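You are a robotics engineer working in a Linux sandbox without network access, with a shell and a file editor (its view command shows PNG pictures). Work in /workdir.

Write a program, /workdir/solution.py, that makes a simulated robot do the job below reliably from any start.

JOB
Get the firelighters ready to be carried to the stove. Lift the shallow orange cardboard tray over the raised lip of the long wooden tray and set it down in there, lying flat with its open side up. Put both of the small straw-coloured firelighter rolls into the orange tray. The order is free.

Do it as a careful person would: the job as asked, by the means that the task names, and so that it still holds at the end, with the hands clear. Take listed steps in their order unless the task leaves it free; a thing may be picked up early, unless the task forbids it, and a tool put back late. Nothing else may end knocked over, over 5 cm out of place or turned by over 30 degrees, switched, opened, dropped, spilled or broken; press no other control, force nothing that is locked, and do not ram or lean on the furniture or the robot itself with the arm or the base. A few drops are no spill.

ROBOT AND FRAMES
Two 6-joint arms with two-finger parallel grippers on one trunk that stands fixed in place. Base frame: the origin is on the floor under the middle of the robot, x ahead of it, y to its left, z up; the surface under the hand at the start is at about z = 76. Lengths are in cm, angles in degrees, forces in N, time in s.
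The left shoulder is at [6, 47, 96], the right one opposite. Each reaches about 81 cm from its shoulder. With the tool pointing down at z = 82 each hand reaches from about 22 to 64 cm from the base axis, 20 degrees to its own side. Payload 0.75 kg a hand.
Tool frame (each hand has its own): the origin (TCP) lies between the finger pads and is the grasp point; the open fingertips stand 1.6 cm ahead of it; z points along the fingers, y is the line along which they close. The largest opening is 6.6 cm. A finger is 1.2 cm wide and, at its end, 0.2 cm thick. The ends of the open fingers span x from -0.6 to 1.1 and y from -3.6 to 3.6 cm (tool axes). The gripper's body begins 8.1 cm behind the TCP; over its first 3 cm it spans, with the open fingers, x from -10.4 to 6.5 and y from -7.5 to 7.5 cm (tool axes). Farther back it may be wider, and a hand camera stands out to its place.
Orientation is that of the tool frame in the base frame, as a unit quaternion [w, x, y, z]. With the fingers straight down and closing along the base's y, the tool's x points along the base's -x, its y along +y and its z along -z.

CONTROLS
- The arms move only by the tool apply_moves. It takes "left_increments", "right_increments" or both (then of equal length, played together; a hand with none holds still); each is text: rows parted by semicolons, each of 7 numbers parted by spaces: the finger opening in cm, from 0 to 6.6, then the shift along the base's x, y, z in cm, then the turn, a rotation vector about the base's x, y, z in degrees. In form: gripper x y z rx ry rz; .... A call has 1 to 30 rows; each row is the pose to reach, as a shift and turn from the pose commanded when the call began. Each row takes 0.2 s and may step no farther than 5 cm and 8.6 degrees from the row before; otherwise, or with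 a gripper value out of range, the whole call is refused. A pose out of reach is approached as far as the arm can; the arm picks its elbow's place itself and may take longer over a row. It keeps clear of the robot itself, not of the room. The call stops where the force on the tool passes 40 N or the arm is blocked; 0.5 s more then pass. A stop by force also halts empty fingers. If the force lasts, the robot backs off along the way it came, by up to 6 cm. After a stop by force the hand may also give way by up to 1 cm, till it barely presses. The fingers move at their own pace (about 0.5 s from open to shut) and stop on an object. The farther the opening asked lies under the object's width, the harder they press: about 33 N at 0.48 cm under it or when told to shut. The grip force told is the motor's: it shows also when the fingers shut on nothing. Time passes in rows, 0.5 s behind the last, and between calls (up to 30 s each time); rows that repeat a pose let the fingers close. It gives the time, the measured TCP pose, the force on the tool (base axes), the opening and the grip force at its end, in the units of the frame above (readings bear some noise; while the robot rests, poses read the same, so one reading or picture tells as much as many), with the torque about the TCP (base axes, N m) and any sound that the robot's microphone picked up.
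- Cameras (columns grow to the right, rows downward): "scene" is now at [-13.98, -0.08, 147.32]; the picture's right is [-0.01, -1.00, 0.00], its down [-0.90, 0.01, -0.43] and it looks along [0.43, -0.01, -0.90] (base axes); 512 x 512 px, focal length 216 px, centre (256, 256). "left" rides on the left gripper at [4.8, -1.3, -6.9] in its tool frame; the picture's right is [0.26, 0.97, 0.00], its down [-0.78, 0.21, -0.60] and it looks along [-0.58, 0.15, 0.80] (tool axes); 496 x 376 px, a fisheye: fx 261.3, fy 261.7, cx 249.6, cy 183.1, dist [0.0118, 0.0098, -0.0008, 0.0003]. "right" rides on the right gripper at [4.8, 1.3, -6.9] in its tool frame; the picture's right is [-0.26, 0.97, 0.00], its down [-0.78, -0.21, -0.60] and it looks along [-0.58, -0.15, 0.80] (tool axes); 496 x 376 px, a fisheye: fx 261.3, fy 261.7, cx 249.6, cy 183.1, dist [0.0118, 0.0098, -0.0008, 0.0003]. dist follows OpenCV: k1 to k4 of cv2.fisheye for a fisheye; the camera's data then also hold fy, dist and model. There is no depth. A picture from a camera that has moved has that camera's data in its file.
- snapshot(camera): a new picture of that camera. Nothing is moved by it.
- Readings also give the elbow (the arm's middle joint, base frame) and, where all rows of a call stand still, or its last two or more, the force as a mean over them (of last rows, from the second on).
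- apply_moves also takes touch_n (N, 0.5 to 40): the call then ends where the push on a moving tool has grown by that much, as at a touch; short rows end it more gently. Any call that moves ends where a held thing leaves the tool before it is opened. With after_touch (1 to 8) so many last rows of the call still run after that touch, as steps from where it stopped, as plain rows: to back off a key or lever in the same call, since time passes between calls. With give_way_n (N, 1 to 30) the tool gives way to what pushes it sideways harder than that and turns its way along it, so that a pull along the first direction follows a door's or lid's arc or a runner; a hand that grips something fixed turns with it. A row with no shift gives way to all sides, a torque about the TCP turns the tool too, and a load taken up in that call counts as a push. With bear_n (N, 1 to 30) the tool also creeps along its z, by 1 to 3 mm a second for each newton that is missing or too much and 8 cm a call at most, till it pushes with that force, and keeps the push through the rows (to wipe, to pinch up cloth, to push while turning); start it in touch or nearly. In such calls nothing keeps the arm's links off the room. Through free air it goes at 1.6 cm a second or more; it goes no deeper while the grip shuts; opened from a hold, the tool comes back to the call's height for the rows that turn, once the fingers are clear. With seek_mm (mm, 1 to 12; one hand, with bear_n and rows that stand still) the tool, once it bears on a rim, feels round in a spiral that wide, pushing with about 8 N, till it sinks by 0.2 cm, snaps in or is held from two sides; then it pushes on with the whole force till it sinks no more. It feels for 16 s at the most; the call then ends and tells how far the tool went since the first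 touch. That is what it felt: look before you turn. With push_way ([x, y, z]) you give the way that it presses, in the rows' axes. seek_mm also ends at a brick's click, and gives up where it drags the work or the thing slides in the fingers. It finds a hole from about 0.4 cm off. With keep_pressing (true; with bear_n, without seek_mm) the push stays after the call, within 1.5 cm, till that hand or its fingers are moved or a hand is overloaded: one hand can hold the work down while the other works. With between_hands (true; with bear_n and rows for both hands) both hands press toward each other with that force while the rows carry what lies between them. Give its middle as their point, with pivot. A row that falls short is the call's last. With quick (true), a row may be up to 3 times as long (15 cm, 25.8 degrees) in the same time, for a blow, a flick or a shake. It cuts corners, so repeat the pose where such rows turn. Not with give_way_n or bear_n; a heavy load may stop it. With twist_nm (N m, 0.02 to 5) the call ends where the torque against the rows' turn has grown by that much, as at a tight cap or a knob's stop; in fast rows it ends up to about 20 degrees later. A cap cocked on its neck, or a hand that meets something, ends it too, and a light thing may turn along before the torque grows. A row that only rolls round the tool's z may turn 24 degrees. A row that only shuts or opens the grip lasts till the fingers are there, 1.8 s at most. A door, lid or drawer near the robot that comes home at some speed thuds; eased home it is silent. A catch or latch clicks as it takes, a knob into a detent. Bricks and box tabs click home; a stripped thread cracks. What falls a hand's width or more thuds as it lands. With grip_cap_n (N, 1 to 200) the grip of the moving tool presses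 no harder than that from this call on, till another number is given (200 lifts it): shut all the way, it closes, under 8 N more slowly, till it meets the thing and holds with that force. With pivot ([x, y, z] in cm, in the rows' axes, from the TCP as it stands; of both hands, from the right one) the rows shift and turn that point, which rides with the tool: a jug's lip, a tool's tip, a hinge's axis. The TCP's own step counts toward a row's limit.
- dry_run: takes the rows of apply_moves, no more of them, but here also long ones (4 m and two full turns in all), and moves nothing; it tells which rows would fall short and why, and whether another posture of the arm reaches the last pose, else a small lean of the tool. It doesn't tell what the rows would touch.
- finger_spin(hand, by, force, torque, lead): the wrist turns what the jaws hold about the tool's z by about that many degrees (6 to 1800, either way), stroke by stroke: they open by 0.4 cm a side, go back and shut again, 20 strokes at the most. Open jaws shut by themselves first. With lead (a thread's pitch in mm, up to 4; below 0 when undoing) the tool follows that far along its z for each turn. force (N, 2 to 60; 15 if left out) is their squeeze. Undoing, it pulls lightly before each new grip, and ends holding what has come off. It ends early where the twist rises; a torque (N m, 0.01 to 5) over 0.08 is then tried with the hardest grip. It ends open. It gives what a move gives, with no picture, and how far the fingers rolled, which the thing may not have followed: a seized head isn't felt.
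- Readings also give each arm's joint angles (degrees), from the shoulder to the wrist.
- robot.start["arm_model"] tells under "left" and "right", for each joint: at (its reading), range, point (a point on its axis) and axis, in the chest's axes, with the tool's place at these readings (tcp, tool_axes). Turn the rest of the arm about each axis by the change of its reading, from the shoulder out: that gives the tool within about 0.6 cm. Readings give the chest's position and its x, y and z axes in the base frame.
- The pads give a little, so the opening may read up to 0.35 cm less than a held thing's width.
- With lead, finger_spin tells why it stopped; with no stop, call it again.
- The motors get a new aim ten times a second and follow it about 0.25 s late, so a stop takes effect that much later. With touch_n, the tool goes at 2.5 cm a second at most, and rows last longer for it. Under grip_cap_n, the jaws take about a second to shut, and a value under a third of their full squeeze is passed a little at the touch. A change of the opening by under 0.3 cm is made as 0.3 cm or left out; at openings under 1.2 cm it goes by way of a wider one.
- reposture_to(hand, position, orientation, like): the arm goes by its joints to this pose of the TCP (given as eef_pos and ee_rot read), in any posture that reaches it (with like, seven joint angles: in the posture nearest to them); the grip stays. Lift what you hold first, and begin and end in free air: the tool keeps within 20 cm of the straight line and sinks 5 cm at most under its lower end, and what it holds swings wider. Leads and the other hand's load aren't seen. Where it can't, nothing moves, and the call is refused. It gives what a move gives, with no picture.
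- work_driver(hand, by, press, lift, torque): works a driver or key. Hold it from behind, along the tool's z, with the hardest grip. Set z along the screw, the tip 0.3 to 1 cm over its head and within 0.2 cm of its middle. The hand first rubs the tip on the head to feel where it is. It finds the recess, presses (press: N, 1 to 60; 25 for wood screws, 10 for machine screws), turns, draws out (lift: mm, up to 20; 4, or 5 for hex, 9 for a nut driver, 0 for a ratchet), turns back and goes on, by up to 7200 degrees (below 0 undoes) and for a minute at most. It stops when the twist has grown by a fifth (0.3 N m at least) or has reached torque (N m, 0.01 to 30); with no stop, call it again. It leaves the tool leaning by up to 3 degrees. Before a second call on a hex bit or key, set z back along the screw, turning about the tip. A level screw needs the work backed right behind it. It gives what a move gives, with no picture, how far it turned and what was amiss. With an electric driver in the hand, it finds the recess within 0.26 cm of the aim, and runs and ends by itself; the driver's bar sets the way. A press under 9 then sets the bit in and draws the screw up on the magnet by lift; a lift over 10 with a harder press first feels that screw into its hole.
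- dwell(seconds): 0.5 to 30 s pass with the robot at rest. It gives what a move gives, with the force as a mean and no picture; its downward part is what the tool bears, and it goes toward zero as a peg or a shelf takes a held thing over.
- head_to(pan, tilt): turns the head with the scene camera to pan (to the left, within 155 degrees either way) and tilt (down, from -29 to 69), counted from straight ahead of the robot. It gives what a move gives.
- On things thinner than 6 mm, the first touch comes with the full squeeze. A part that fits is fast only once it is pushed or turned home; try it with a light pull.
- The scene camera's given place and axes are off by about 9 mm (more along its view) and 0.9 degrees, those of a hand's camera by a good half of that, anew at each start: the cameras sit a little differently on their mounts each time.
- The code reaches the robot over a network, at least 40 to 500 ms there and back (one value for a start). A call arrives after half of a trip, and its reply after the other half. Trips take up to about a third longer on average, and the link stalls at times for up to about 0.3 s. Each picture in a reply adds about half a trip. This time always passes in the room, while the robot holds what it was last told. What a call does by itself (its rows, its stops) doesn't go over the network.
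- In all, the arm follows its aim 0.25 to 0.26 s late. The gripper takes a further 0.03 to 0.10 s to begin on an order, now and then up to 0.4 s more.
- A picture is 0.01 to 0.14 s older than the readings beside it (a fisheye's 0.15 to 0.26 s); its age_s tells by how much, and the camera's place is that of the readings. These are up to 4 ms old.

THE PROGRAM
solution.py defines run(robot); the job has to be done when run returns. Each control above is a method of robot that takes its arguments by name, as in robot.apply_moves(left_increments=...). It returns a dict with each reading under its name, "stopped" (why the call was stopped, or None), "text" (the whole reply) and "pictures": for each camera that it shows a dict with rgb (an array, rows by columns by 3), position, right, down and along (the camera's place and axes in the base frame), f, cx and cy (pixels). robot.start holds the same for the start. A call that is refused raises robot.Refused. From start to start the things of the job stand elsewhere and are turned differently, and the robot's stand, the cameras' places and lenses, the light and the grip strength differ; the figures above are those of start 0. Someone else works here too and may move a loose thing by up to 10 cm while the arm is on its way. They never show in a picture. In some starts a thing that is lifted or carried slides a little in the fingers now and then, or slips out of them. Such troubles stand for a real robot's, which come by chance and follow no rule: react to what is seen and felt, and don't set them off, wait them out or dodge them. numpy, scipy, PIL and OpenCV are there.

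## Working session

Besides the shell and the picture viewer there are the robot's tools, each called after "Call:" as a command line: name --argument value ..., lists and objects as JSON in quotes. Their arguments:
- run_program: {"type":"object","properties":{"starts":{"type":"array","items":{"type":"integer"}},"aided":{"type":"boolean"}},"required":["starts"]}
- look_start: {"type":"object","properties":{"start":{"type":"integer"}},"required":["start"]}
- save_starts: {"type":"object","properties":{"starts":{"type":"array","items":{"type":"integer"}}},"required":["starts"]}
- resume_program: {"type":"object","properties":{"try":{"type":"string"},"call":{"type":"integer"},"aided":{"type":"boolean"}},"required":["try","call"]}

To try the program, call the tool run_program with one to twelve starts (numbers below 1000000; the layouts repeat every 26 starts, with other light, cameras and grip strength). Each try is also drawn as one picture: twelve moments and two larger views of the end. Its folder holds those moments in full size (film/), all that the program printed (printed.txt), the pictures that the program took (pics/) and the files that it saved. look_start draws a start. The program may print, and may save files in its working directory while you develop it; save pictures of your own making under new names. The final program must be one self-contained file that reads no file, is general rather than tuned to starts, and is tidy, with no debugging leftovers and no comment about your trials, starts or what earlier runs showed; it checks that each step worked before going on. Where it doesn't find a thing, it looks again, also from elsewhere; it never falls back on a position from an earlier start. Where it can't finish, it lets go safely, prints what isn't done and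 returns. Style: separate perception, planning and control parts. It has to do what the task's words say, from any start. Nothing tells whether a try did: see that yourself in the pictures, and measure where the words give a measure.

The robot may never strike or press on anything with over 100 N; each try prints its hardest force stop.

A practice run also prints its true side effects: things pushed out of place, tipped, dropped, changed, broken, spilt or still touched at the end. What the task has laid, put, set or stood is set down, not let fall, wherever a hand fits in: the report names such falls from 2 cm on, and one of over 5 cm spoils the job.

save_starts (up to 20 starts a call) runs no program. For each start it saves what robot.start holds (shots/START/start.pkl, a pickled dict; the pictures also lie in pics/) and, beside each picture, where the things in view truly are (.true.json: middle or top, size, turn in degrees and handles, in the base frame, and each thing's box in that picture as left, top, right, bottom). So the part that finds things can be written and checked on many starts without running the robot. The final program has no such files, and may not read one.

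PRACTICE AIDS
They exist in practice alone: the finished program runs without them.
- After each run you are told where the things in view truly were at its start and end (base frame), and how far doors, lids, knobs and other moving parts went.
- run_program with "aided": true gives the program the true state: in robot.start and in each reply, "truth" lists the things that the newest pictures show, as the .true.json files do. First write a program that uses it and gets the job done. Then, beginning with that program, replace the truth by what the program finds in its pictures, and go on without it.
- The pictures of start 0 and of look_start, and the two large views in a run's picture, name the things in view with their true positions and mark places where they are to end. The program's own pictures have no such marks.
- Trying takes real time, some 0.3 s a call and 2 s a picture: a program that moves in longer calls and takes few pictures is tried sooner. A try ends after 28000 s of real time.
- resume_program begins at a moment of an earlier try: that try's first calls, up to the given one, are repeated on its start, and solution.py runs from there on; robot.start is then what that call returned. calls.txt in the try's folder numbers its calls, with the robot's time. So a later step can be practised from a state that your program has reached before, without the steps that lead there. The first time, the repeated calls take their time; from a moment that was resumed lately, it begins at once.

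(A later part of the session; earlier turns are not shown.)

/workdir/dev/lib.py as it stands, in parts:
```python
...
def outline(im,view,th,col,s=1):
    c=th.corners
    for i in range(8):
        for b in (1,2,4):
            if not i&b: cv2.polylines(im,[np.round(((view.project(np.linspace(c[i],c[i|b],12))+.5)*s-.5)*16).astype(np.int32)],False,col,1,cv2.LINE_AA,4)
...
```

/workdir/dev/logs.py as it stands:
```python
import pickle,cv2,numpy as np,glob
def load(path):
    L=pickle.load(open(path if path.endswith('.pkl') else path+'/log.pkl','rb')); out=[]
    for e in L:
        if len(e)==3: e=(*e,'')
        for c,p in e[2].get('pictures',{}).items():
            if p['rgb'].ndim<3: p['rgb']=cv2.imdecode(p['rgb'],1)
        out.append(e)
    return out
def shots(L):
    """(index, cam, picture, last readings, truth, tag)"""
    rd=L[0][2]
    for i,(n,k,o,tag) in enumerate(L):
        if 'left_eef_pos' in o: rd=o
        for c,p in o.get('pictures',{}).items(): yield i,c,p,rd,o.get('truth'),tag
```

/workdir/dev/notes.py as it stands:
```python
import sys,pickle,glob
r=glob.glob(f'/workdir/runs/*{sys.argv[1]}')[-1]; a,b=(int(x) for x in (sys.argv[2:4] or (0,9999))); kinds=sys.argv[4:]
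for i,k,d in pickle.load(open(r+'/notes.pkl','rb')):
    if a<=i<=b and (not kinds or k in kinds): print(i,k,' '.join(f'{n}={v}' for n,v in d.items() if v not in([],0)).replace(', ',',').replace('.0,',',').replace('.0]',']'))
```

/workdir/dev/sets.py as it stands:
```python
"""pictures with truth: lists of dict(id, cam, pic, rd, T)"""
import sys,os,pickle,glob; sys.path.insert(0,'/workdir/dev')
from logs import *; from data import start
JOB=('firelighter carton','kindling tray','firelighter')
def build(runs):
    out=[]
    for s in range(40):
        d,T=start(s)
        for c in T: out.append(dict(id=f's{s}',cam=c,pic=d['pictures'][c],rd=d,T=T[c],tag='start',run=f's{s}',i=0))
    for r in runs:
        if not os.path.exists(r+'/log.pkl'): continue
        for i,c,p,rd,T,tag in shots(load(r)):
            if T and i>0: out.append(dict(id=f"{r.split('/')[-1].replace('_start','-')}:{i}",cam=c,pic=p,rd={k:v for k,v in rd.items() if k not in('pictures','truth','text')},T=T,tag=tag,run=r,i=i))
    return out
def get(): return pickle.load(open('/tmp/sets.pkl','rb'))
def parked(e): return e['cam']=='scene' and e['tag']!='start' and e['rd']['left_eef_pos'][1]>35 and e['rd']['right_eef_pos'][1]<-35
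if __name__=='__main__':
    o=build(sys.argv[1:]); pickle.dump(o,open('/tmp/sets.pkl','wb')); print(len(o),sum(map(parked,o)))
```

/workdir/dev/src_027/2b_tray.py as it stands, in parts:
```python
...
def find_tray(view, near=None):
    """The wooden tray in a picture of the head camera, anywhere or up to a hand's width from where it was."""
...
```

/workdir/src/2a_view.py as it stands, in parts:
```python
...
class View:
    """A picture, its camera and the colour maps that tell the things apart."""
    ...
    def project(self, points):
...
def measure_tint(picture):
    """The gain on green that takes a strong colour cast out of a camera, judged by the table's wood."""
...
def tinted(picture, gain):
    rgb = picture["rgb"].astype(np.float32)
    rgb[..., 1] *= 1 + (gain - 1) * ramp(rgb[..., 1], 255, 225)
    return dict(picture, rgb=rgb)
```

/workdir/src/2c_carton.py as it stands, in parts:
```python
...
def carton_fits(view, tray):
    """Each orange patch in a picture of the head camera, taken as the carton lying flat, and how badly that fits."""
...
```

Call:
run_program --starts '[84,2060,2077,2052,1005,2041]' --aided true

```text
start 84: the program ran to its end; ended at 210 s after 123 calls; force stops 0; side effects: none; picture: runs/038_start84/film.png
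truly, at the start (base frame, cm): firelighter carton middle [46.8, -10.3, 77.0], turned 173.0 degrees; kindling tray middle [39.0, 16.3, 78.5], turned -87.0 degrees; firelighter middle [30.4, -5.0, 77.3], turned -162.0 degrees; firelighter middle [22.9, 2.2, 77.3], turned 125.0 degrees; photo slide middle [50.0, -18.5, 76.1], turned -90.0 degrees; photo slide middle [50.0, -25.0, 76.1], turned -89.0 degrees; photo slide middle [57.0, -18.5, 76.1], turned -92.0 degrees; money jar lid middle [59.9, -37.0, 89.8], turned to -0.0 degrees (shut 0.0, open 110.0); photo slide middle [57.0, -25.0, 76.1], turned -87.0 degrees; money jar zero button middle [63.0, -37.0, 90.9], slid to -0.0 (shut 0.0, open 0.2); slide viewer switch middle [66.9, -2.5, 84.9], turned to -0.0 degrees (shut 0.0, open 24.0); slide viewer middle [64.3, -5.0, 80.2], turned 90.0 degrees; counting money jar middle [60.5, -37.0, 83.0], turned -90.0 degrees
truly, at the end (base frame, cm): firelighter carton middle [36.9, 14.6, 77.8], turned 93.0 degrees; kindling tray middle [39.0, 16.3, 78.5], turned -87.0 degrees; firelighter middle [36.8, 17.9, 78.5], turned 3.0 degrees; firelighter middle [36.9, 12.1, 78.5], turned -177.0 degrees; money jar lid middle [59.9, -37.0, 89.8], turned to -0.0 degrees (shut 0.0, open 110.0); coin middle [49.0, -46.0, 76.1], turned -30.0 degrees; tin of metal polish middle [31.0, -64.0, 77.1], turned -90.0 degrees; coin middle [49.5, -49.6, 76.1], turned -30.0 degrees; battery tester middle [54.0, 35.0, 77.3], turned -90.0 degrees; photo slide middle [50.0, -25.0, 76.1], turned -89.0 degrees; coin middle [48.5, -53.2, 76.1], turned -30.0 degrees; money jar zero button middle [63.0, -37.0, 90.9], slid to -0.0 (shut 0.0, open 0.2); coin middle [53.0, -46.0, 76.1], turned -30.0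 degrees; lantern crank middle [33.0, 71.0, 79.4], turned to 0.0 degrees (shut 0.0, open 360.0); coin middle [53.8, -49.6, 76.1], turned -30.0 degrees; counting money jar middle [60.5, -37.0, 83.0], turned -90.0 degrees
truly, parts that move: money jar lid turns from 0 (shut) to 110 (open) degrees: -0 at the start, -0 to -0 on the way, -0 at the end; money jar zero button slides from 0 (shut) to 2 (open) mm: -0 at the start, -0 to -0 on the way, -0 at the end; slide viewer switch turns from 0 (shut) to 24 (open) degrees: -0 at the start, -0 to -0 on the way, -0 at the end; battery tester button slides from 0 (shut) to 2 (open) mm: -0 at the start, -0 to -0 on the way, -0 at the end; lantern crank turns from 0 (shut) to 360 (open) degrees: 0 at the start, 0 to 0 on the way, 0 at the end; nutcracker lever turns from 0 (shut) to 61 (open) degrees: -0 at the start, -0 to -0 on the way, -0 at the end
Done: the orange tray lies in the wooden tray with both rolls in it.

start 2060: the program ran to its end; ended at 380 s after 191 calls; force stops 0; side effects: none; picture: runs/038_start2060/film.png
truly, at the start (base frame, cm): firelighter carton middle [46.8, -10.3, 77.0], turned 173.0 degrees; kindling tray middle [39.0, 16.3, 78.5], turned -87.0 degrees; firelighter middle [30.4, -5.0, 77.3], turned -162.0 degrees; firelighter middle [22.9, 2.2, 77.3], turned 125.0 degrees; photo slide middle [50.0, -18.5, 76.1], turned -90.0 degrees; photo slide middle [50.0, -25.0, 76.1], turned -89.0 degrees; photo slide middle [57.0, -18.5, 76.1], turned -92.0 degrees; money jar lid middle [59.9, -37.0, 89.8], turned to -0.0 degrees (shut 0.0, open 110.0); photo slide middle [57.0, -25.0, 76.1], turned -87.0 degrees; slide viewer switch middle [66.9, -2.5, 84.9], turned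 to -0.0 degrees (shut 0.0, open 24.0); battery tester middle [54.0, 35.0, 77.3], turned -90.0 degrees; rechargeable battery middle [61.0, 27.0, 76.7], turned -180.0 degrees; money jar zero button middle [63.0, -37.0, 90.9], slid to -0.0 (shut 0.0, open 0.2); slide viewer middle [64.3, -5.0, 80.2], turned 90.0 degrees; counting money jar middle [60.5, -37.0, 83.0], turned -90.0 degrees; rechargeable battery middle [65.0, 27.0, 76.7], turned -180.0 degrees
truly, at the end (base frame, cm): firelighter carton middle [37.1, 18.5, 77.8], turned -84.0 degrees; kindling tray middle [39.0, 16.3, 78.5], turned -87.0 degrees; firelighter middle [36.7, 21.7, 78.5], turned 6.0 degrees; firelighter middle [37.4, 16.3, 78.5], turned -173.0 degrees; money jar lid middle [59.9, -37.0, 89.8], turned to -0.0 degrees (shut 0.0, open 110.0); coin middle [49.0, -46.0, 76.1], turned -30.0 degrees; battery tester button middle [52.0, 33.0, 78.4], slid to -0.0 (shut 0.0, open 0.2); photo slide middle [50.0, -25.0, 76.1], turned -89.0 degrees; coin middle [49.6, -49.6, 76.1], turned -30.0 degrees; tin of metal polish middle [31.0, -64.0, 77.1], turned -90.0 degrees; money jar zero button middle [63.0, -37.0, 90.9], slid to -0.0 (shut 0.0, open 0.2); battery tester middle [54.0, 35.0, 77.3], turned -90.0 degrees; coin middle [48.6, -53.2, 76.1], turned -30.0 degrees; coin middle [53.1, -46.0, 76.1], turned -30.0 degrees; photo slide middle [49.9, -18.7, 76.1], turned -92.0 degrees; counting money jar middle [60.5, -37.0, 83.0], turned -90.0 degrees
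truly, parts that move: money jar lid turns from 0 (shut) to 110 (open) degrees: -0 at the start, -0 to -0 on the way, -0 at the end; slide viewer switch turns from 0 (shut) to 24 (open) degrees: -0 at the start, -0 to -0 on the way, -0 at the end; money jar zero button slides from 0 (shut) to 2 (open) mm: -0 at the start, -0 to -0 on the way, -0 at the end; lantern crank turns from 0 (shut) to 360 (open) degrees: 0 at the start, 0 to 0 on the way, 0 at the end; nutcracker lever turns from 0 (shut) to 61 (open) degrees: -0 at the start, -0 to -0 on the way, -0 at the end; battery tester button slides from 0 (shut) to 2 (open) mm: -0 at the start, -0 to -0 on the way, -0 at the end; lighter trigger slides from 0 (shut) to 4 (open) mm: -0 at the start, -0 to -0 on the way, -0 at the end
Looking again: the firelighter roll needs another grasp
Done: the orange tray lies in the wooden tray with both rolls in it.

start 2077: the program ran to its end; ended at 309 s after 142 calls; force stops 0; side effects: none; picture: runs/038_start2077/film.png
truly, at the start (base frame, cm): firelighter carton middle [47.2, -14.6, 77.0], turned -1.0 degrees; kindling tray middle [43.0, 9.0, 78.5], turned 90.0 degrees; firelighter middle [27.7, -4.4, 77.3], turned 46.0 degrees; firelighter middle [31.1, 10.6, 77.3], turned -63.0 degrees; photo slide middle [50.0, -23.5, 76.1], turned -90.0 degrees; photo slide middle [50.0, -30.0, 76.1], turned -89.0 degrees; photo slide middle [57.0, -23.5, 76.1], turned -92.0 degrees; slide viewer switch middle [66.9, -7.5, 84.9], turned to -0.0 degrees (shut 0.0, open 24.0); photo slide middle [57.0, -30.0, 76.1], turned -87.0 degrees; money jar lid middle [59.9, -42.0, 89.8], turned to -0.0 degrees (shut 0.0, open 110.0); slide viewer middle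 [64.3, -10.0, 80.2], turned 90.0 degrees; battery tester button middle [52.0, 28.0, 78.4], slid to -0.0 (shut 0.0, open 0.2); money jar zero button middle [63.0, -42.0, 90.9], slid to -0.0 (shut 0.0, open 0.2)
truly, at the end (base frame, cm): firelighter carton middle [42.8, 6.0, 77.8], turned 87.0 degrees; kindling tray middle [43.0, 9.0, 78.5], turned 90.0 degrees; firelighter middle [42.2, 10.0, 78.5], turned 177.0 degrees; firelighter middle [31.1, 10.6, 77.3], turned -63.0 degrees; money jar lid middle [59.9, -42.0, 89.8], turned to -0.0 degrees (shut 0.0, open 110.0); photo slide middle [50.0, -30.0, 76.1], turned -89.0 degrees; lantern crank middle [33.0, 66.0, 79.4], turned to 0.0 degrees (shut 0.0, open 360.0); coin middle [49.0, -51.0, 76.1], turned -30.0 degrees; photo slide middle [50.0, -23.5, 76.1], turned -90.0 degrees; coin middle [49.5, -54.6, 76.1], turned -30.0 degrees; battery tester middle [54.0, 30.0, 77.3], turned -90.0 degrees; tin of metal polish middle [31.0, -69.0, 77.1], turned -90.0 degrees; money jar zero button middle [63.0, -42.0, 90.9], slid to -0.0 (shut 0.0, open 0.2); coin middle [48.5, -58.2, 76.1], turned -30.0 degrees; coin middle [53.0, -51.0, 76.1], turned -30.0 degrees; wind-up lantern middle [33.0, 73.0, 86.9], turned -90.0 degrees
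truly, parts that move: slide viewer switch turns from 0 (shut) to 24 (open) degrees: -0 at the start, -0 to -0 on the way, -0 at the end; money jar lid turns from 0 (shut) to 110 (open) degrees: -0 at the start, -0 to -0 on the way, -0 at the end; battery tester button slides from 0 (shut) to 2 (open) mm: -0 at the start, -0 to -0 on the way, -0 at the end; money jar zero button slides from 0 (shut) to 2 (open) mm: -0 at the start, -0 to -0 on the way, -0 at the end; lantern crank turns from 0 (shut) to 360 (open) degrees: 0 at the start, 0 to 0 on the way, 0 at the end; nutcracker lever turns from 0 (shut) to 61 (open) degrees: -0 at the start, -0 to -0 on the way, -0 at the end; lighter trigger slides from 0 (shut) to 4 (open) mm: -0 at the start, -0 to -0 on the way, -0 at the end; lantern switch turns from 0 (shut) to 24 (open) degrees: -0 at the start, -0 to -0 on the way, -0 at the end
Looking again: the orange tray is not where it was expected
Looking again: the orange tray is not where it was expected
Looking again: the orange tray is not where it was expected
Looking again: the orange tray needs another grasp
Looking again: the orange tray is not where it was expected
Not done: the orange tray does not lie flat in the wooden tray; 2 of the rolls not in the orange tray

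start 2052: the program ran to its end; ended at 165 s after 92 calls; force stops 0; side effects: none; picture: runs/038_start2052/film.png
truly, at the start (base frame, cm): firelighter carton middle [47.5, -12.8, 77.0], turned 75.0 degrees; kindling tray middle [49.4, 19.8, 78.5], turned 175.0 degrees; firelighter middle [40.4, -0.3, 77.3], turned -72.0 degrees; firelighter middle [42.4, 6.9, 77.3], turned 169.0 degrees; photo slide middle [65.0, -18.5, 76.1], turned -90.0 degrees; photo slide middle [65.0, -25.0, 76.1], turned -89.0 degrees
truly, at the end (base frame, cm): firelighter carton middle [47.7, 19.9, 77.8], turned 172.0 degrees; kindling tray middle [49.4, 19.8, 78.5], turned 175.0 degrees; firelighter middle [50.6, 19.3, 78.5], turned -98.0 degrees; firelighter middle [44.4, 19.5, 78.5], turned -98.0 degrees; tin of metal polish middle [46.0, -64.0, 77.1], turned -90.0 degrees
truly, parts that move: money jar lid turns from 0 (shut) to 110 (open) degrees: -0 at the start, -0 to -0 on the way, -0 at the end; money jar zero button slides from 0 (shut) to 2 (open) mm: -0 at the start, -0 to -0 on the way, -0 at the end; slide viewer switch turns from 0 (shut) to 24 (open) degrees: -0 at the start, -0 to -0 on the way, -0 at the end; battery tester button slides from 0 (shut) to 2 (open) mm: -0 at the start, -0 to -0 on the way, -0 at the end; lighter trigger slides from 0 (shut) to 4 (open) mm: -0 at the start, -0 to -0 on the way, -0 at the end
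Done: the orange tray lies in the wooden tray with both rolls in it.

start 1005: the program ran to its end; ended at 174 s after 97 calls; force stops 0; side effects: none; picture: runs/038_start1005/film.png
truly, at the start (base frame, cm): firelighter carton middle [46.2, -12.3, 77.0], turned 91.0 degrees; kindling tray middle [48.0, 14.0, 78.5], turned 90.0 degrees; firelighter middle [27.8, -8.4, 77.3], turned -144.0 degrees; firelighter middle [30.2, 1.8, 77.3], turned 128.0 degrees; battery tester button middle [57.0, 33.0, 78.4], slid to -0.0 (shut 0.0, open 0.2); battery tester middle [59.0, 35.0, 77.3], turned -90.0 degrees; photo slide middle [55.0, -18.5, 76.1], turned -90.0 degrees; slide viewer switch middle [71.9, -2.5, 84.9], turned to -0.0 degrees (shut 0.0, open 24.0); rechargeable battery middle [66.0, 27.0, 76.7], turned 180.0 degrees; slide viewer middle [69.3, -5.0, 80.2], turned 90.0 degrees; photo slide middle [55.0, -25.0, 76.1], turned -89.0 degrees
truly, at the end (base frame, cm): firelighter carton middle [47.4, 17.4, 77.8], turned 87.0 degrees; kindling tray middle [48.0, 14.0, 78.5], turned 90.0 degrees; firelighter middle [46.9, 20.4, 78.5], turned -3.0 degrees; firelighter middle [46.8, 14.0, 78.5], turned 176.0 degrees; tin of metal polish middle [36.0, -64.0, 77.1], turned -90.0 degrees; coin middle [54.0, -46.0, 76.1], turned -30.0 degrees; coin middle [54.5, -49.6, 76.1], turned -30.0 degrees; lantern crank middle [38.0, 71.0, 79.4], turned to 0.0 degrees (shut 0.0, open 360.0); coin middle [53.5, -53.2, 76.1], turned -30.0 degrees; money jar lid middle [64.9, -37.0, 89.8], turned to -0.0 degrees (shut 0.0, open 110.0); photo slide middle [55.0, -25.0, 76.1], turned -89.0 degrees; battery tester middle [59.0, 35.0, 77.3], turned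 -90.0 degrees; coin middle [58.0, -46.0, 76.1], turned -30.0 degrees
truly, parts that move: battery tester button slides from 0 (shut) to 2 (open) mm: -0 at the start, -0 to -0 on the way, -0 at the end; slide viewer switch turns from 0 (shut) to 24 (open) degrees: -0 at the start, -0 to -0 on the way, -0 at the end; lantern crank turns from 0 (shut) to 360 (open) degrees: 0 at the start, 0 to 0 on the way, 0 at the end; money jar lid turns from 0 (shut) to 110 (open) degrees: -0 at the start, -0 to -0 on the way, -0 at the end; money jar zero button slides from 0 (shut) to 2 (open) mm: -0 at the start, -0 to -0 on the way, -0 at the end
Looking again: the orange tray is not where it was expected
Done: the orange tray lies in the wooden tray with both rolls in it.

start 2041: the program ran to its end; ended at 160 s after 92 calls; force stops 0; side effects: none; picture: runs/038_start2041/film.png
truly, at the start (base frame, cm): firelighter carton middle [44.0, -18.0, 77.0], turned -27.0 degrees; kindling tray middle [48.0, 14.0, 78.5], turned 90.0 degrees; firelighter middle [28.0, -9.9, 77.3], turned 136.0 degrees; firelighter middle [33.2, 18.6, 77.3], turned 85.0 degrees; photo slide middle [55.0, -18.5, 76.1], turned -90.0 degrees; photo slide middle [55.0, -25.0, 76.1], turned -89.0 degrees; money jar lid middle [64.9, -37.0, 89.8], turned to -0.0 degrees (shut 0.0, open 110.0); battery tester button middle [57.0, 33.0, 78.4], slid to -0.0 (shut 0.0, open 0.2); money jar zero button middle [68.0, -37.0, 90.9], slid to -0.0 (shut 0.0, open 0.2); photo slide middle [62.0, -18.5, 76.1], turned -92.0 degrees; photo slide middle [62.0, -25.0, 76.1], turned -87.0 degrees; battery tester middle [59.0, 35.0, 77.3], turned -90.0 degrees; counting money jar middle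 [65.5, -37.0, 83.0], turned -90.0 degrees; coin middle [54.0, -46.0, 76.1], turned -30.0 degrees; rechargeable battery middle [66.0, 27.0, 76.7], turned 180.0 degrees
truly, at the end (base frame, cm): firelighter carton middle [48.1, 14.2, 77.8], turned 91.0 degrees; kindling tray middle [48.0, 14.0, 78.5], turned 90.0 degrees; firelighter middle [47.7, 11.8, 78.5], turned -179.0 degrees; firelighter middle [47.4, 17.5, 78.5], turned -178.0 degrees; tin of metal polish middle [36.0, -64.0, 77.1], turned -90.0 degrees; coin middle [54.0, -46.0, 76.1], turned -30.0 degrees; coin middle [54.5, -49.6, 76.1], turned -30.0 degrees; coin middle [53.5, -53.2, 76.1], turned -30.0 degrees; money jar lid middle [64.9, -37.0, 89.8], turned to -0.0 degrees (shut 0.0, open 110.0); photo slide middle [55.0, -25.0, 76.1], turned -89.0 degrees; lantern crank middle [38.0, 71.0, 79.4], turned to 0.0 degrees (shut 0.0, open 360.0); battery tester middle [59.0, 35.0, 77.3], turned -90.0 degrees; coin middle [58.0, -46.0, 76.1], turned -30.0 degrees
truly, parts that move: money jar lid turns from 0 (shut) to 110 (open) degrees: -0 at the start, -0 to -0 on the way, -0 at the end; battery tester button slides from 0 (shut) to 2 (open) mm: -0 at the start, -0 to -0 on the way, -0 at the end; money jar zero button slides from 0 (shut) to 2 (open) mm: -0 at the start, -0 to -0 on the way, -0 at the end; lantern crank turns from 0 (shut) to 360 (open) degrees: 0 at the start, 0 to 0 on the way, 0 at the end; slide viewer switch turns from 0 (shut) to 24 (open) degrees: -0 at the start, -0 to -0 on the way, -0 at the end; lighter trigger slides from 0 (shut) to 4 (open) mm: -0 at the start, -0 to -0 on the way, -0 at the end
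Looking again: the orange tray is not where it was expected
Done: the orange tray lies in the wooden tray with both rolls in it.
```

```bash
cd /workdir && python dev/notes.py 038_start2077 40 142 2>&1 | cut -c1-250 | grep -v " aim \| load " | head -70
```

```text
40 carton offset=[-1.1,1.1] seen=([44.1,5.9,77.9],-94,0) was=([44,6,77.8],-94,0) fit=[0.1,1,0]
40 over offset=[-1.1,1.1] v=[0.3,0.4,-3.4,2.4,1.5,0.3]
41 lowered offset=[-1.1,1.1] v=0.2
45 carton offset=[-1.1,1.1] seen=([44,5.5,77.7],-95,1) was=([44,6,77.8],-94,0) fit=[0.3,1,1]
45 inspect offset=[-1.2,0.6] tray=([43.2,8.4,78.5],90,0) carton=([44,6,77.8],-95,0) loose=[([44,9.9,78.4],171,0),([32,10,77.2],105,0)] f=[([44,9.9],[1,0.32,7.17,2.31,1,1,1,0.2,0.24,0.49])]
48 survey offset=[-1.2,0.6] tray=([43.2,8.6,78.5],90,0) carton=([40.9,3.4,77.8],177,0) loose=[([44,9.9,78.4],171,0),([31.6,10,77.2],120,0)] tsc=[0.79,0.48] cc=[2,5.3] spots=[(1,[32,10]),(1,[44,10]),(0.251,[65,21]),(0.148,[59,34])]
48 plan offset=[-1.2,0.6] hand=left thing=orange tray at=([40.9,3.4,77.8],177,0) to=([44,6.1,77.8],90,0) into=wooden tray cost=5.2 opening=3.8 lean=7
50 carton offset=[-1.2,0.6] seen=([36.6,3.8,83.1],174,4) was=([40.9,3.4,77.8],177,0) fit=[44.2,0.7,1,28.4,0.7,4]
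52 carton offset=[-1.2,0.6] seen=None was=([36.6,3.8,83.1],174,4) fit=[49.4,0.5,4,40.5,0.5,38]
55 survey offset=[-1.2,0.6] tray=([43.2,8.6,78.5],90,0) carton=([40.9,3.4,77.8],176,0) loose=[([44,9.9,78.4],171,0),([32,10,77.2],105,0)] tsc=[0.79,0.54] cc=[1.7,5.9] spots=[(1,[32,10]),(1,[44,10]),(0.239,[65,21]),(0.145,[59,34])]
55 plan offset=[-1.2,0.6] hand=left thing=orange tray at=([40.9,3.4,77.8],176,0) to=([44,6.1,77.8],90,0) into=wooden tray cost=5.1 opening=3.8 lean=7
57 carton offset=[-1.2,0.6] seen=None was=([40.9,3.4,77.8],176,0) fit=[81.3,0.2,3,48.7,0.5,12]
59 survey offset=[-1.2,0.6] tray=([43.2,8.6,78.5],90,0) carton=([40.9,3.4,77.8],176,0) loose=[([44,9.9,78.4],171,0),([32,10,77.2],105,0)] tsc=[0.79,0.54] cc=[1.8,5.7] spots=[(1,[32,10]),(1,[44,10]),(0.248,[65,21]),(0.091,[51,28])]
59 plan offset=[-1.2,0.6] hand=left thing=orange tray at=([40.9,3.4,77.8],176,0) to=([44,8.6,77.8],-90,0) into=wooden tray cost=5.3 opening=3.8
62 carton offset=[-1.2,0.6] seen=([48.5,6.2,83.4],175,2) was=([40.9,3.4,77.8],176,0) fit=[41.5,0.9,12,6.3,1,2]
64 carton offset=[-1.2,0.6] seen=([50.7,7.4,83.3],176,2) was=([48.5,6.2,83.4],175,2) fit=[15,0.8,2,12,0.8,2]
66 carton offset=[1,1.7] seen=None was=([48.5,6.2,83.3],176,2) fit=[49.8,0.5,3,46.8,0.5,3]
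70 survey offset=[1,1.7] tray=([43.2,8.6,78.5],90,0) carton=([40.9,3.4,77.8],176,0) loose=[([44,9.9,78.4],171,0),([31.6,10,77.2],120,0)] tsc=[0.79,0.49] cc=[1.8,6] spots=[(1,[32,10]),(1,[44,10]),(0.251,[65,21]),(0.089,[51,28])]
70 plan offset=[1,1.7] hand=left thing=orange tray at=([40.9,3.4,77.8],176,0) to=([44,8.6,77.8],-90,0) into=wooden tray cost=5.3 opening=3.8
73 carton offset=[1,1.7] seen=([41.4,5.7,84.8],162,65) was=([40.9,3.4,77.8],176,0) fit=[64.4,0.6,6,15.5,0.9,65]
77 survey offset=[1,1.7] tray=([43.2,8.6,78.5],90,0) carton=([41.4,5.7,84.8],162,65) loose=[([44,9.9,78.4],171,0),([31.6,10,77.2],120,0)] tsc=[0.79,0.54] cc=[1.8,6] spots=[(1,[32,10]),(0.247,[65,21]),(0.084,[58,34]),(0.078,[56,28])]
77 plan offset=[1,1.7] hand=right thing=orange tray at=([41.4,5.7,84.8],162,65) to=([31,-12,77],112,0) into=None cost=9.5 opening=3.8 lean=37
80 carton offset=[1,1.7] seen=([39.8,2.6,85.8],128,74) was=([41.4,5.7,84.8],162,65) fit=[30.8,0.9,74,27.8,0.9,74]
83 survey offset=[1,1.7] tray=([43.2,8.6,78.5],90,0) carton=([39.8,2.6,85.8],128,74) loose=[([44,9.9,78.4],171,0),([31.6,10,77.2],120,0)] tsc=[0.79,0.48] cc=[1.8,6] spots=[(1,[32,10]),(1,[44,10]),(0.246,[65,20]),(0.082,[58,34])]
85 carton offset=[1,1.7] seen=([37.7,5.7,83.5],133,75) was=([39.8,2.6,85.8],128,74) fit=[22.2,0.8,75,19.2,0.8,75]
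85 inspect offset=[-1,4.8] tray=([43.2,8.6,78.5],90,0) carton=([39.8,2.6,83.5],133,75)
114 survey offset=[-1,4.8] tray=([43.2,8.6,78.5],90,0) carton=([39.8,2.6,83.5],133,75) loose=[([32.1,6.4,77.2],113,0)] tsc=[0.79,0.49] cc=[1.8,6] spots=[(1,[32,10]),(0.251,[65,21]),(0.11,[50,31]),(0.095,[51,28])]
116 survey offset=[-1,4.8] tray=([43.4,8.6,78.5],90,0) carton=([39.8,2.6,83.5],133,75) loose=[([32.1,6.4,77.2],113,0)] tsc=[0.8,0.63] cc=[1.8,6] spots=[(1,[32,10]),(0.322,[65,20]),(0.241,[59,34]),(0.109,[60,26])]
118 survey offset=[-1,4.8] tray=([43.5,8.6,78.5],90,0) carton=([39.8,2.6,83.5],133,75) loose=[([32.1,6.4,77.2],113,0)] tsc=[0.8,0.63] cc=[1.8,6] spots=[(1,[32,10]),(0.311,[65,20]),(0.16,[58,34]),(0.112,[50,31])]
120 survey offset=[-1,4.8] tray=([43.1,8.5,78.5],90,0) carton=([39.8,2.6,83.5],133,75) loose=[([32.1,6.4,77.2],113,0)] tsc=[0.81,0.28] cc=[1.8,6] spots=[(1,[31,10]),(0.332,[64,20]),(0.178,[60,26]),(0.11,[57,34])]
122 carton offset=[-1,4.8] seen=([39.9,2.3,85.2],83,93) was=([39.8,2.6,83.5],133,75) fit=[30.7,0.8,93,27.7,0.8,93]
122 inspect offset=[-0.8,4.5] tray=([43.1,8.5,78.5],90,0) carton=([39.8,2.6,85.2],83,93) f=[([32.1,6.4],[1,0.21,6.75,2.04,1,1,1,0.18,0.2,0.47]),([43.4,5.9],[1,0.33,6.94,2.22,1,1,1,0.19,0.17,0.66]),([43.9,5.9],[1,0.3,7.21,2.32,1,1,1,0.18,0.15,0.7]),([
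133 survey offset=[-0.8,4.5] tray=([43.4,8.5,78.5],90,0) carton=([39.8,2.6,85.2],83,93) loose=[([31.9,6.8,77.2],113,0),([43.8,6,78],170,0)] tsc=[0.8,0.48] cc=[1.8,6] spots=[(1,[32,10]),(1,[44,10]),(0.435,[65,21]),(0.142,[57,34])]
135 carton offset=[-0.8,4.5] seen=([38.3,3.1,87.3],49,99) was=([39.8,2.6,85.2],83,93) fit=[28.1,0.7,99,25.1,0.7,99]
135 inspect offset=[-2.3,5] tray=([43.4,8.5,78.5],90,0) carton=([39.8,2.6,87.3],49,99) f=[([31.9,6.8],[1,0.21,6.64,2.07,1,1,1,0.18,0.22,0.45]),([43.8,6],[1,0.28,7.3,2.34,1,1,1,0.16,0.19,0.37])]
142 survey offset=[-2.3,5] tray=([43.4,8.5,78.5],90,0) carton=([39.8,2.6,87.3],49,99) loose=[([33.3,6.3,77.2],114,0),([44.7,5.6,78],170,0)] tsc=[0.8,0.48] cc=[1.8,6] spots=[(1,[32,10]),(1,[45,10]),(0.44,[65,21]),(0.148,[57,34])]
```

```bash
cd /workdir && cat src/2c_carton.py
```

```text
# ======================================================================================
# Perception: the carton
# ======================================================================================

BOX_EDGES = np.array([(corner, corner | bit) for corner in range(8) for bit in (1, 2, 4) if not corner & bit])


def beyond_outline(thing, eye, rays):
    """By how far rays pass outside of a box's outline; negative within it."""
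    corners = thing.corners - eye
    normals = np.cross(corners[BOX_EDGES[:, 0]], corners[BOX_EDGES[:, 1]])
    normals *= (-np.sign(normals @ corners.mean(0)) / norm(normals))[:, None]
    bounding = normals[np.max(normals @ corners.T, axis=1) < 1e-6]
    return np.max(rays @ bounding.T, axis=-1, initial=-1.0) * norm(corners.mean(0))


def zero_crossings(field):
    """Where a map changes its sign between neighbouring pixels, as (column, row)."""
    points = []
    for step in np.eye(2, dtype=int):
        here, there = field[:field.shape[0] - step[0], :field.shape[1] - step[1]], field[step[0]:, step[1]:]
        crossed = (here > 0) != (there > 0)
        points.append(np.argwhere(crossed) + (here / np.where(crossed, here - there, 1))[crossed][:, None] * step)
    return np.concatenate(points)[:, ::-1]


def behind_rim(tray, eye, rays):
    """Whether rays graze or hit the wooden tray's rim on their way down."""
    reach = (tray.centre[2] + TRAY.half[2] - eye[2]) / np.minimum(rays[:, 2], -1e-3)
    at_rim = eye + reach[:, None] * rays
    eye_side = np.sign(tray.local(eye)[:2]) * tray.local(at_rim)[:, :2] > TRAY.half[:2] - TRAY.wall - 0.9
    return np.any(eye_side & (np.abs(tray.local(eye)[:2]) > TRAY.half[:2] - 2.0), axis=-1)


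def ray_hull(rays):
    """The corner rays of a bundle's convex hull, and the outward normals of its sides."""
    middle = rays.mean(0)
    flat = rays @ np.linalg.svd(middle[None])[2][1:].T / np.maximum(rays @ middle, 0.05)[:, None]
    corners = rays[cv2.convexHull(flat.astype(np.float32), returnPoints=False)[:, 0]]
    normals = np.cross(corners, np.roll(corners, 1, axis=0))
    return corners, normals * (-np.sign(normals @ middle) / (norm(normals) + 1e-12))[:, None]


class OrangeEdge:
    """The outer edge of the orange patch near an expected carton, as far as nothing hides it."""

    def __init__(self, view, carton, margin, tray=None, level=ORANGE, held_roll=None):
        self.eye, self.rays = view.eye, np.empty((0, 3))
        self.pixel = norm(carton.centre - view.eye) / view.focal[0]
        close = view.fisheye is not None
        field = (smoothed(view.redness, 1.5) if close else view.redness) - level
        solid = ndimage.binary_opening((field > 0) & ~view.hidden, np.ones((5, 5) if close else (2, 2)))
        covered = np.zeros_like(solid)
        if held_roll is not None:
            ring = np.array([(0, np.cos(angle), np.sin(angle)) for angle in np.linspace(0, 2 * np.pi, 12)]) * 1.75
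            sleeve = np.concatenate([ring + (x, 0, 0) for x in (-3.8, 0, 3.8)])
            covered = view.silhouette(transform(held_roll.pose, sleeve))
        blobs, count = ndimage.label(solid | covered)
        pixels = np.argwhere(solid)[::11 if close else 1]
        members, outside = blobs[tuple(pixels.T)], beyond_outline(carton, view.eye, view.rays(pixels[:, ::-1]))
        size, near, within = (np.bincount(members, outside < limit, count + 1) for limit in (np.inf, margin, 1.0))
        belongs = (near > 0.5 * size) & ((near > 0.1 * near.max()) | (within > 0.02 * near.max()))
        patch = belongs[blobs] & solid
        if patch.sum() < 30:
            return

        pixels = zero_crossings(field)
        pixels = pixels[view.at(grown(patch, 2) & ~grown(view.hidden, 6 if close else 2) & ~covered, pixels) > 0.9]
        rays = view.rays(pixels)
        self.hull, normals = ray_hull(view.rays(np.argwhere(patch & ~ndimage.binary_erosion(patch))[:, ::-1]))
        rays = rays[np.abs(np.max(rays @ normals.T, axis=1)) * view.focal[0] < (5.0 if close else 1.6)]
        if tray is not None:
            rays = rays[~behind_rim(tray, view.eye, rays)]
        self.rays = rays[::1 + len(rays) // 400]

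    def fit(self, guess, leeway, frame=None, start=(0, 0, 0, 0, 0, 0)):
        """The carton's pose whose outline lies on the edge, and its misfit.

        leeway is how far the guess may be off, as a shift and a turn in the given frame. A last
        unknown takes up that blur moves the whole edge in or out by about a pixel.
        """
        frame = guess.pose if frame is None else frame
        leeway = np.append(leeway, 0.5 * self.pixel)
        within_frame = np.linalg.inv(frame) @ guess.pose
        rays = np.concatenate([self.rays, self.hull])
        on_edge = np.arange(len(rays)) < len(self.rays)
        weights = np.sqrt(np.where(on_edge, 40 / len(self.rays), 15 / len(self.hull)))

        def carton(step):
            return Thing(CARTON, frame @ pose(step[:3], step[3:6]) @ within_frame)

        def misfits(step, scale):
            off = (beyond_outline(carton(step), self.eye, rays) + step[6]) / scale
            off = np.where(on_edge, off, np.maximum(off, 0))
            return np.concatenate([weights * np.sign(off) * np.sqrt(np.log1p(off ** 2)), step / leeway])

        step = np.append(start, 0.0)
        for scale in (2.0, 0.7, max(0.2, self.pixel)):
            result = least_squares(misfits, step, args=(scale,), x_scale=leeway, ftol=1e-4, max_nfev=30)
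            step = result.x
        return carton(step), result.cost

    def agreement(self, carton):
        """The share of the edge that lies on this carton's outline."""
        return np.mean(np.abs(beyond_outline(carton, self.eye, self.rays)) < 0.35)


def carton_fits(view, tray):
    """Each orange patch in a picture of the head camera, taken as the carton lying flat, and how badly that fits."""
    area = Area(WORK_MIDDLE + 1.5 * UP, WORK_HALF, 0.5)
    pixels = view.project(area.points)
    orange = view.at((view.redness > ORANGE) & ~view.hidden, pixels) > 0.5
    blobs, count = ndimage.label(~grown(~grown(ndimage.binary_opening(orange), 5), 5))
    for blob in (blobs == label for label in range(1, count + 1)):
        if not 25 < blob.sum() * area.cell ** 2 < 230:
            continue
        (x, y), _, angle = cv2.minAreaRect(area.points[blob][:, :2].astype(np.float32))
        for yaw in (angle, angle + 90):
            guess = lying(CARTON, x, y, yaw, tray)
            edge = OrangeEdge(view, guess, 2.0, tray if tray.surrounds(guess.centre) else None)
            if len(edge.rays) > 25:
                yield edge.fit(guess, np.array([4, 4, 0.15, 0.3, 0.3, 20]))


def find_carton(view, tray):
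    """The carton in a picture of the head camera; None if nothing fits it."""
    fits = [(None, 60.0)]
    for glare in (0.0, 0.12, 0.25, 0.4):
        fits += [(carton, misfit + 40 * glare) for carton, misfit in carton_fits(view.reddened(glare), tray)]
        carton, misfit = min(fits, key=lambda fit: fit[1])
        if misfit < 20.0:
            break
    DBG.update(glare=glare,carton=sorted([(round(c,1),t.centre.round()) for t,c in fits[1:]],key=lambda f:f[0]))
    return carton


def share_in_view(view, carton):
    """How much of the carton's floor shows orange; a mere sliver would fit many poses."""
    pixels = view.project(transform(carton.pose, Area(np.zeros(3), CARTON.half[:2], 1.0).points))
    return np.mean(view.shows(pixels) & (view.at(view.reddened(0.25).redness, pixels) > ORANGE))


def carton_in_sight(view, guess, tray):
    """The carton near this guess in a hand camera's picture, lying flat or leaning; None if it is not there."""
    edge = OrangeEdge(view, guess, 5.0, tray if tray.surrounds(guess.centre) else None)
    if len(edge.rays) < 60:
        return None
    carton, misfit = edge.fit(guess, np.array([3, 3, 0.6, 4, 4, 12]))
    DBG['sight']=[round(misfit,1),round(edge.agreement(carton),2),round(carton.tilt)]
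    if misfit > 4.0 or carton.tilt > LEVEL:
        starts = [(0, 0, 2, *lean, 0) for lean in ((25, 0), (-25, 0), (0, 20), (0, -20))] + [(0, 0, 5, 0, 0, 0)]
        fits = [edge.fit(guess, np.array([4, 4, 3, 25, 25, 25]), start=start) for start in starts]
        fits = [fit for fit in fits if stands_firm(fit[0], tray)]
        carton, misfit = min([(carton, misfit - 3.0), *fits], key=lambda fit: fit[1])
        DBG['sight']+=[round(misfit,1),round(edge.agreement(carton),2),round(carton.tilt)]
    DBG['share']=share_in_view(view, carton)
    return carton if edge.agreement(carton) > 0.7 and share_in_view(view, carton) > 0.25 else None


def carton_under_roll(view, guess, tray, roll):
    """The carton near this guess, lying flat, as far as a held roll lets it be seen; None if it is not there."""
    edge = OrangeEdge(view, guess, 5.0, tray if tray.surrounds(guess.centre) else None, held_roll=roll)
    if len(edge.rays) < 40:
        return None
    leeway = 1.0 if guess.measured else 3.0
    carton, _ = edge.fit(guess, np.array([leeway, leeway, 0.6, 4, 4, 12]))
    DBG['sight']=[round(_,1),round(edge.agreement(carton),2),round(carton.tilt)]
    return carton if edge.agreement(carton) > 0.7 and carton.tilt < LEVEL else None


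def stands_firm(carton, tray):
    """Whether the table or the tray could bear the carton in this pose."""
    lowest = carton.corners[:, 2].min() - TABLE_Z
    on_rim = tray.distance(transform(carton.pose, underside(CARTON))).min() < 2.5
    return -1.2 < lowest < 2.0 or (0 < lowest < TRAY.size[2] + 1.2 and on_rim)


def held_carton(view, guess, tool):
    """The carton as it hangs in the fingers by one wall; None if it does not."""
    edge = OrangeEdge(view, guess, 3.0)
    if len(edge.rays) < 60:
        return None
    pinch = tool @ pose(FINGERTIP - 0.6 * UP)
    carton, misfit = edge.fit(guess, np.array([2, 0.15, 0.6, 8, 12, 4]), pinch)
    if misfit > 6.0:
        starts = [(0, 0, 0, 0, swing, 0) for swing in (-50, -25, 25, 50)]
        starts += [(0, 0, 0, droop, 0, 0) for droop in (-25, 25)]
        fits = [edge.fit(guess, np.array([2, 0.2, 0.8, 20, 35, 6]), pinch, start) for start in starts]
        carton, misfit = min([(carton, misfit - 2.0), *fits], key=lambda fit: fit[1])
    DBG['held']=[round(misfit,1),round(edge.agreement(carton),2),round(carton.tilt)]
    return carton if misfit < 20 and edge.agreement(carton) > 0.7 else None


def carried_carton(view, guess):
    """The carton in the fingers, in a picture of the head camera; None if too little of it shows.

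    The worse the picture fits, the closer the result is kept to the guess.
    """
    fits = []
    for level, handicap in ((ORANGE + 0.05, 0.0), (ORANGE, 4.0)):    # its shadow may pass the lower level too
        edge = OrangeEdge(view, guess, 3.5, level=level)
        if len(edge.rays) >= 30:
            carton, misfit = edge.fit(guess, np.array([2, 2, 0.2, 2, 2, 6]))
            fits.append((carton, misfit + handicap))
    carton, misfit = min(fits, key=lambda fit: fit[1], default=(None, np.inf))
    DBG['carried']=[round(f[1],1) for f in fits]
    if misfit > 26:
        return None
    step = carton.centre - guess.centre
    return Thing(CARTON, shifted(guess.pose, step * max(1 - 0.08 * misfit / (norm(step) + 1e-9), 0)))
```

```bash
cd /workdir && cat > /tmp/c48.py <<'EOF'
import sys; sys.path.insert(0,'/workdir/dev')
from lib import *
from logs import load,shots
L=load('/workdir/runs/038_start2077'); tint={c:measure_tint(p) for c,p in L[0][2]['pictures'].items()}
ims=[]
for i,c,p,rd,T,tag in shots(L):
    if i==48:
        v=View(tinted(p,tint[c])); tr=find_tray(v)
        F=list(carton_fits(v,tr)); print([(f[0].centre,round(f[0].yaw),round(f[1],1)) for f in F])
        s=6; im=cv2.resize(v.rgb.astype(np.uint8),None,fx=s,fy=s,interpolation=cv2.INTER_CUBIC); q=(v.project(tr.centre)*s).astype(int)
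        crop=lambda im: im[q[1]-188:q[1]+188,q[0]-200:q[0]+296].copy()
        ims.append(crop(im))
        for f,col in zip(F,((0,0,255),(0,255,0),(255,255,255),(0,0,0))): outline(im,v,f[0],col,s)
        ims.append(crop(im))
        ims.append(crop(cv2.resize(np.dstack([(v.redness>ORANGE)*255]*3).astype(np.uint8),None,fx=s,fy=s,interpolation=cv2.INTER_NEAREST)))
    if i in (50,57,85): ims.append(p['rgb'])
cv2.imwrite('/workdir/v/a.png',np.vstack([np.hstack(ims[:3]),np.hstack(ims[3:6])])[...,::-1])
EOF
python /tmp/c48.py
```

```text
[(array([43.68,  5.39, 77.8 ]), 89, np.float64(5.3)), (array([41.67,  5.43, 77.82]), 151, np.float64(40.6))]
```

View /workdir/v/a.png

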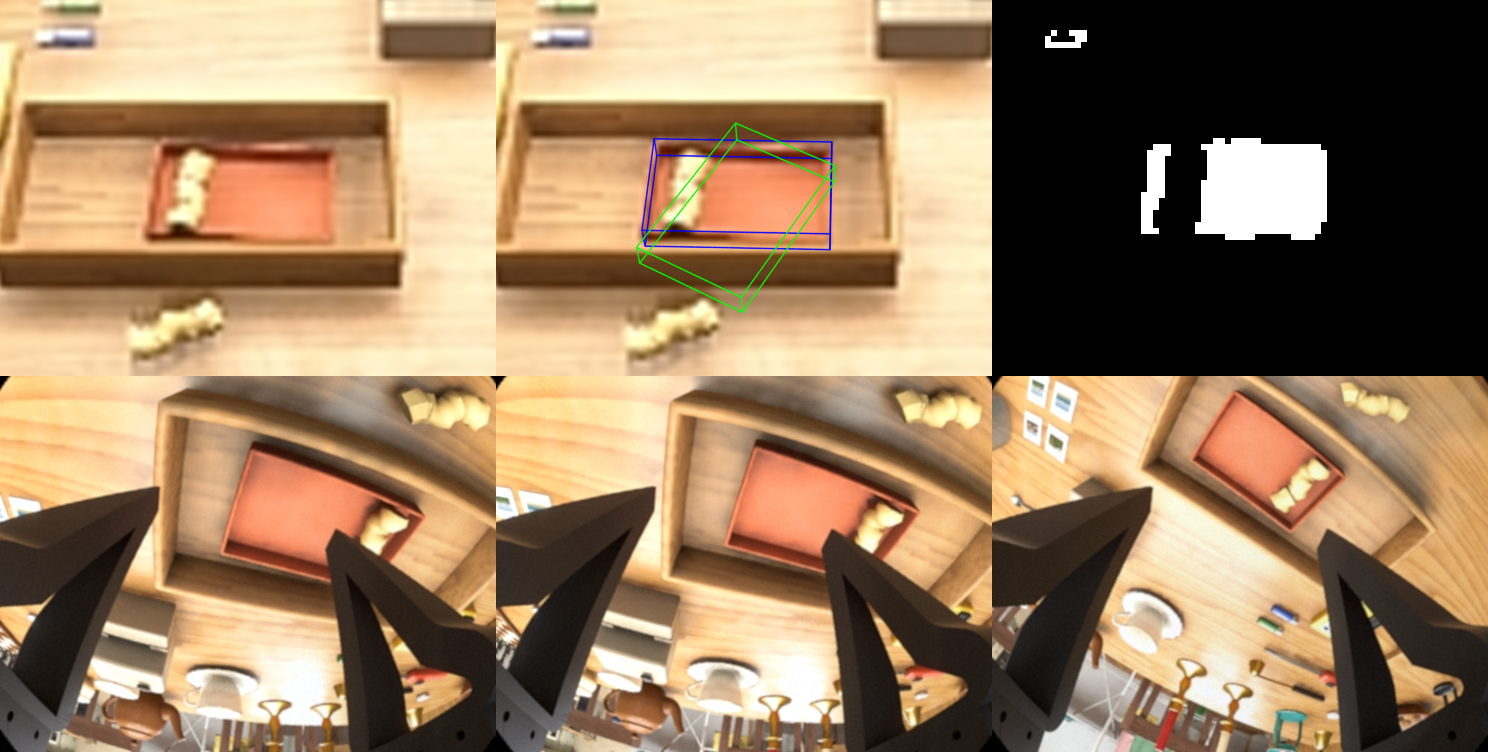

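```bash
cd /workdir && cat > /tmp/fits.py <<'EOF'
import glob,pickle,numpy as np
np.set_printoptions(precision=1,suppress=True,linewidth=200)
import sys; sys.path.insert(0,'/workdir/dev')
from logs import load
A=[];CC=[]
for r in sorted(glob.glob('/workdir/runs/0*')):
    try: N=pickle.load(open(r+'/notes.pkl','rb'))
    except Exception: continue
    L=None
    for n in N:
        if n[1]=='carton' and n[2].get('fit') is not None:
            f=n[2]['fit']; m=f[-3]
            if len(f)>3 or m>4:
                L=L or load(r); T=L[n[0]][2].get('truth') or []
                t=[(np.array(x['centre']),x['yaw'],x.get('tilt')) for x in T if x['name']=='firelighter carton']
                print(r[14:],n[0],f,n[2]['seen'],t)
            A.append(m)
        if n[1]=='survey' and n[2].get('cc') is not None and len(n[2]['cc'])>1:
            c=n[2]['cc']
            try:
                if float(c[1])-float(c[0])<12: CC.append((r[14:],n[0],c))
            except Exception: pass
print(np.percentile(A,[50,90,99]),len(A)); print(CC)
EOF
python /tmp/fits.py | cut -c1-260
```

```text
007_start3 47 [4.9, 1.0, 1.0, 1.9, 1.0, 1.0] ([43.9, 2.3, 78.0], -98, 1) [(array([44. ,  4.6, 77.8]), 81.0, 0)]
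007_start3 72 [43.9, 0.5, 0.0, 40.9, 0.5, 0.0] None [(array([44.1,  4.5, 77.8]), 81.0, 0)]
007_start3 75 [42.5, 0.5, 0.0, 39.5, 0.5, 0.0] None [(array([44.1,  4.5, 77.8]), 81.0, 0)]
007_start3 78 [14.4, 0.8, 1.0, 11.4, 0.8, 1.0] ([46.8, 2.1, 78.0], -101, 1) [(array([44.1,  4.5, 77.8]), 81.0, 0)]
007_start3 120 [5.0, 0.9, 3.0, 2.0, 0.9, 3.0] ([44.8, 2.5, 77.3], -100, 3) [(array([44.1,  4.5, 77.8]), 81.0, 0)]
008_start4 9 [4.6, 1.0, 1.0, 1.6, 1.0, 1.0] ([40.3, -19.5, 77.0], 175, 1) [(array([ 38.7, -20.6,  77. ]), 178.0, 0)]
008_start4 141 [5.7, 0.9, 2.0, 2.7, 0.9, 2.0] ([50.5, 13.5, 77.9], 100, 2) [(array([49. , 12.7, 77.8]), 97.0, 0)]
010_start1 44 [17.0, 0.8, 1.0, 14.0, 0.8, 1.0] ([46.6, 15.5, 77.9], -96, 1) [(array([45. , 16.7, 77.8]), -97.0, 0)]
010_start10 9 [37.0, 0.8, 1.0, 34.0, 0.8, 1.0] ([43.1, -9.7, 77.7], 148, 1) [(array([ 32.7, -13.4,  77. ]), -29.0, 0)]Traceback (most recent call last):
  File "/tmp/fits.py", line 12, in <module>
    f=n[2]['fit']; m=f[-3]
                     ~^^^^
IndexError: list index out of range
```

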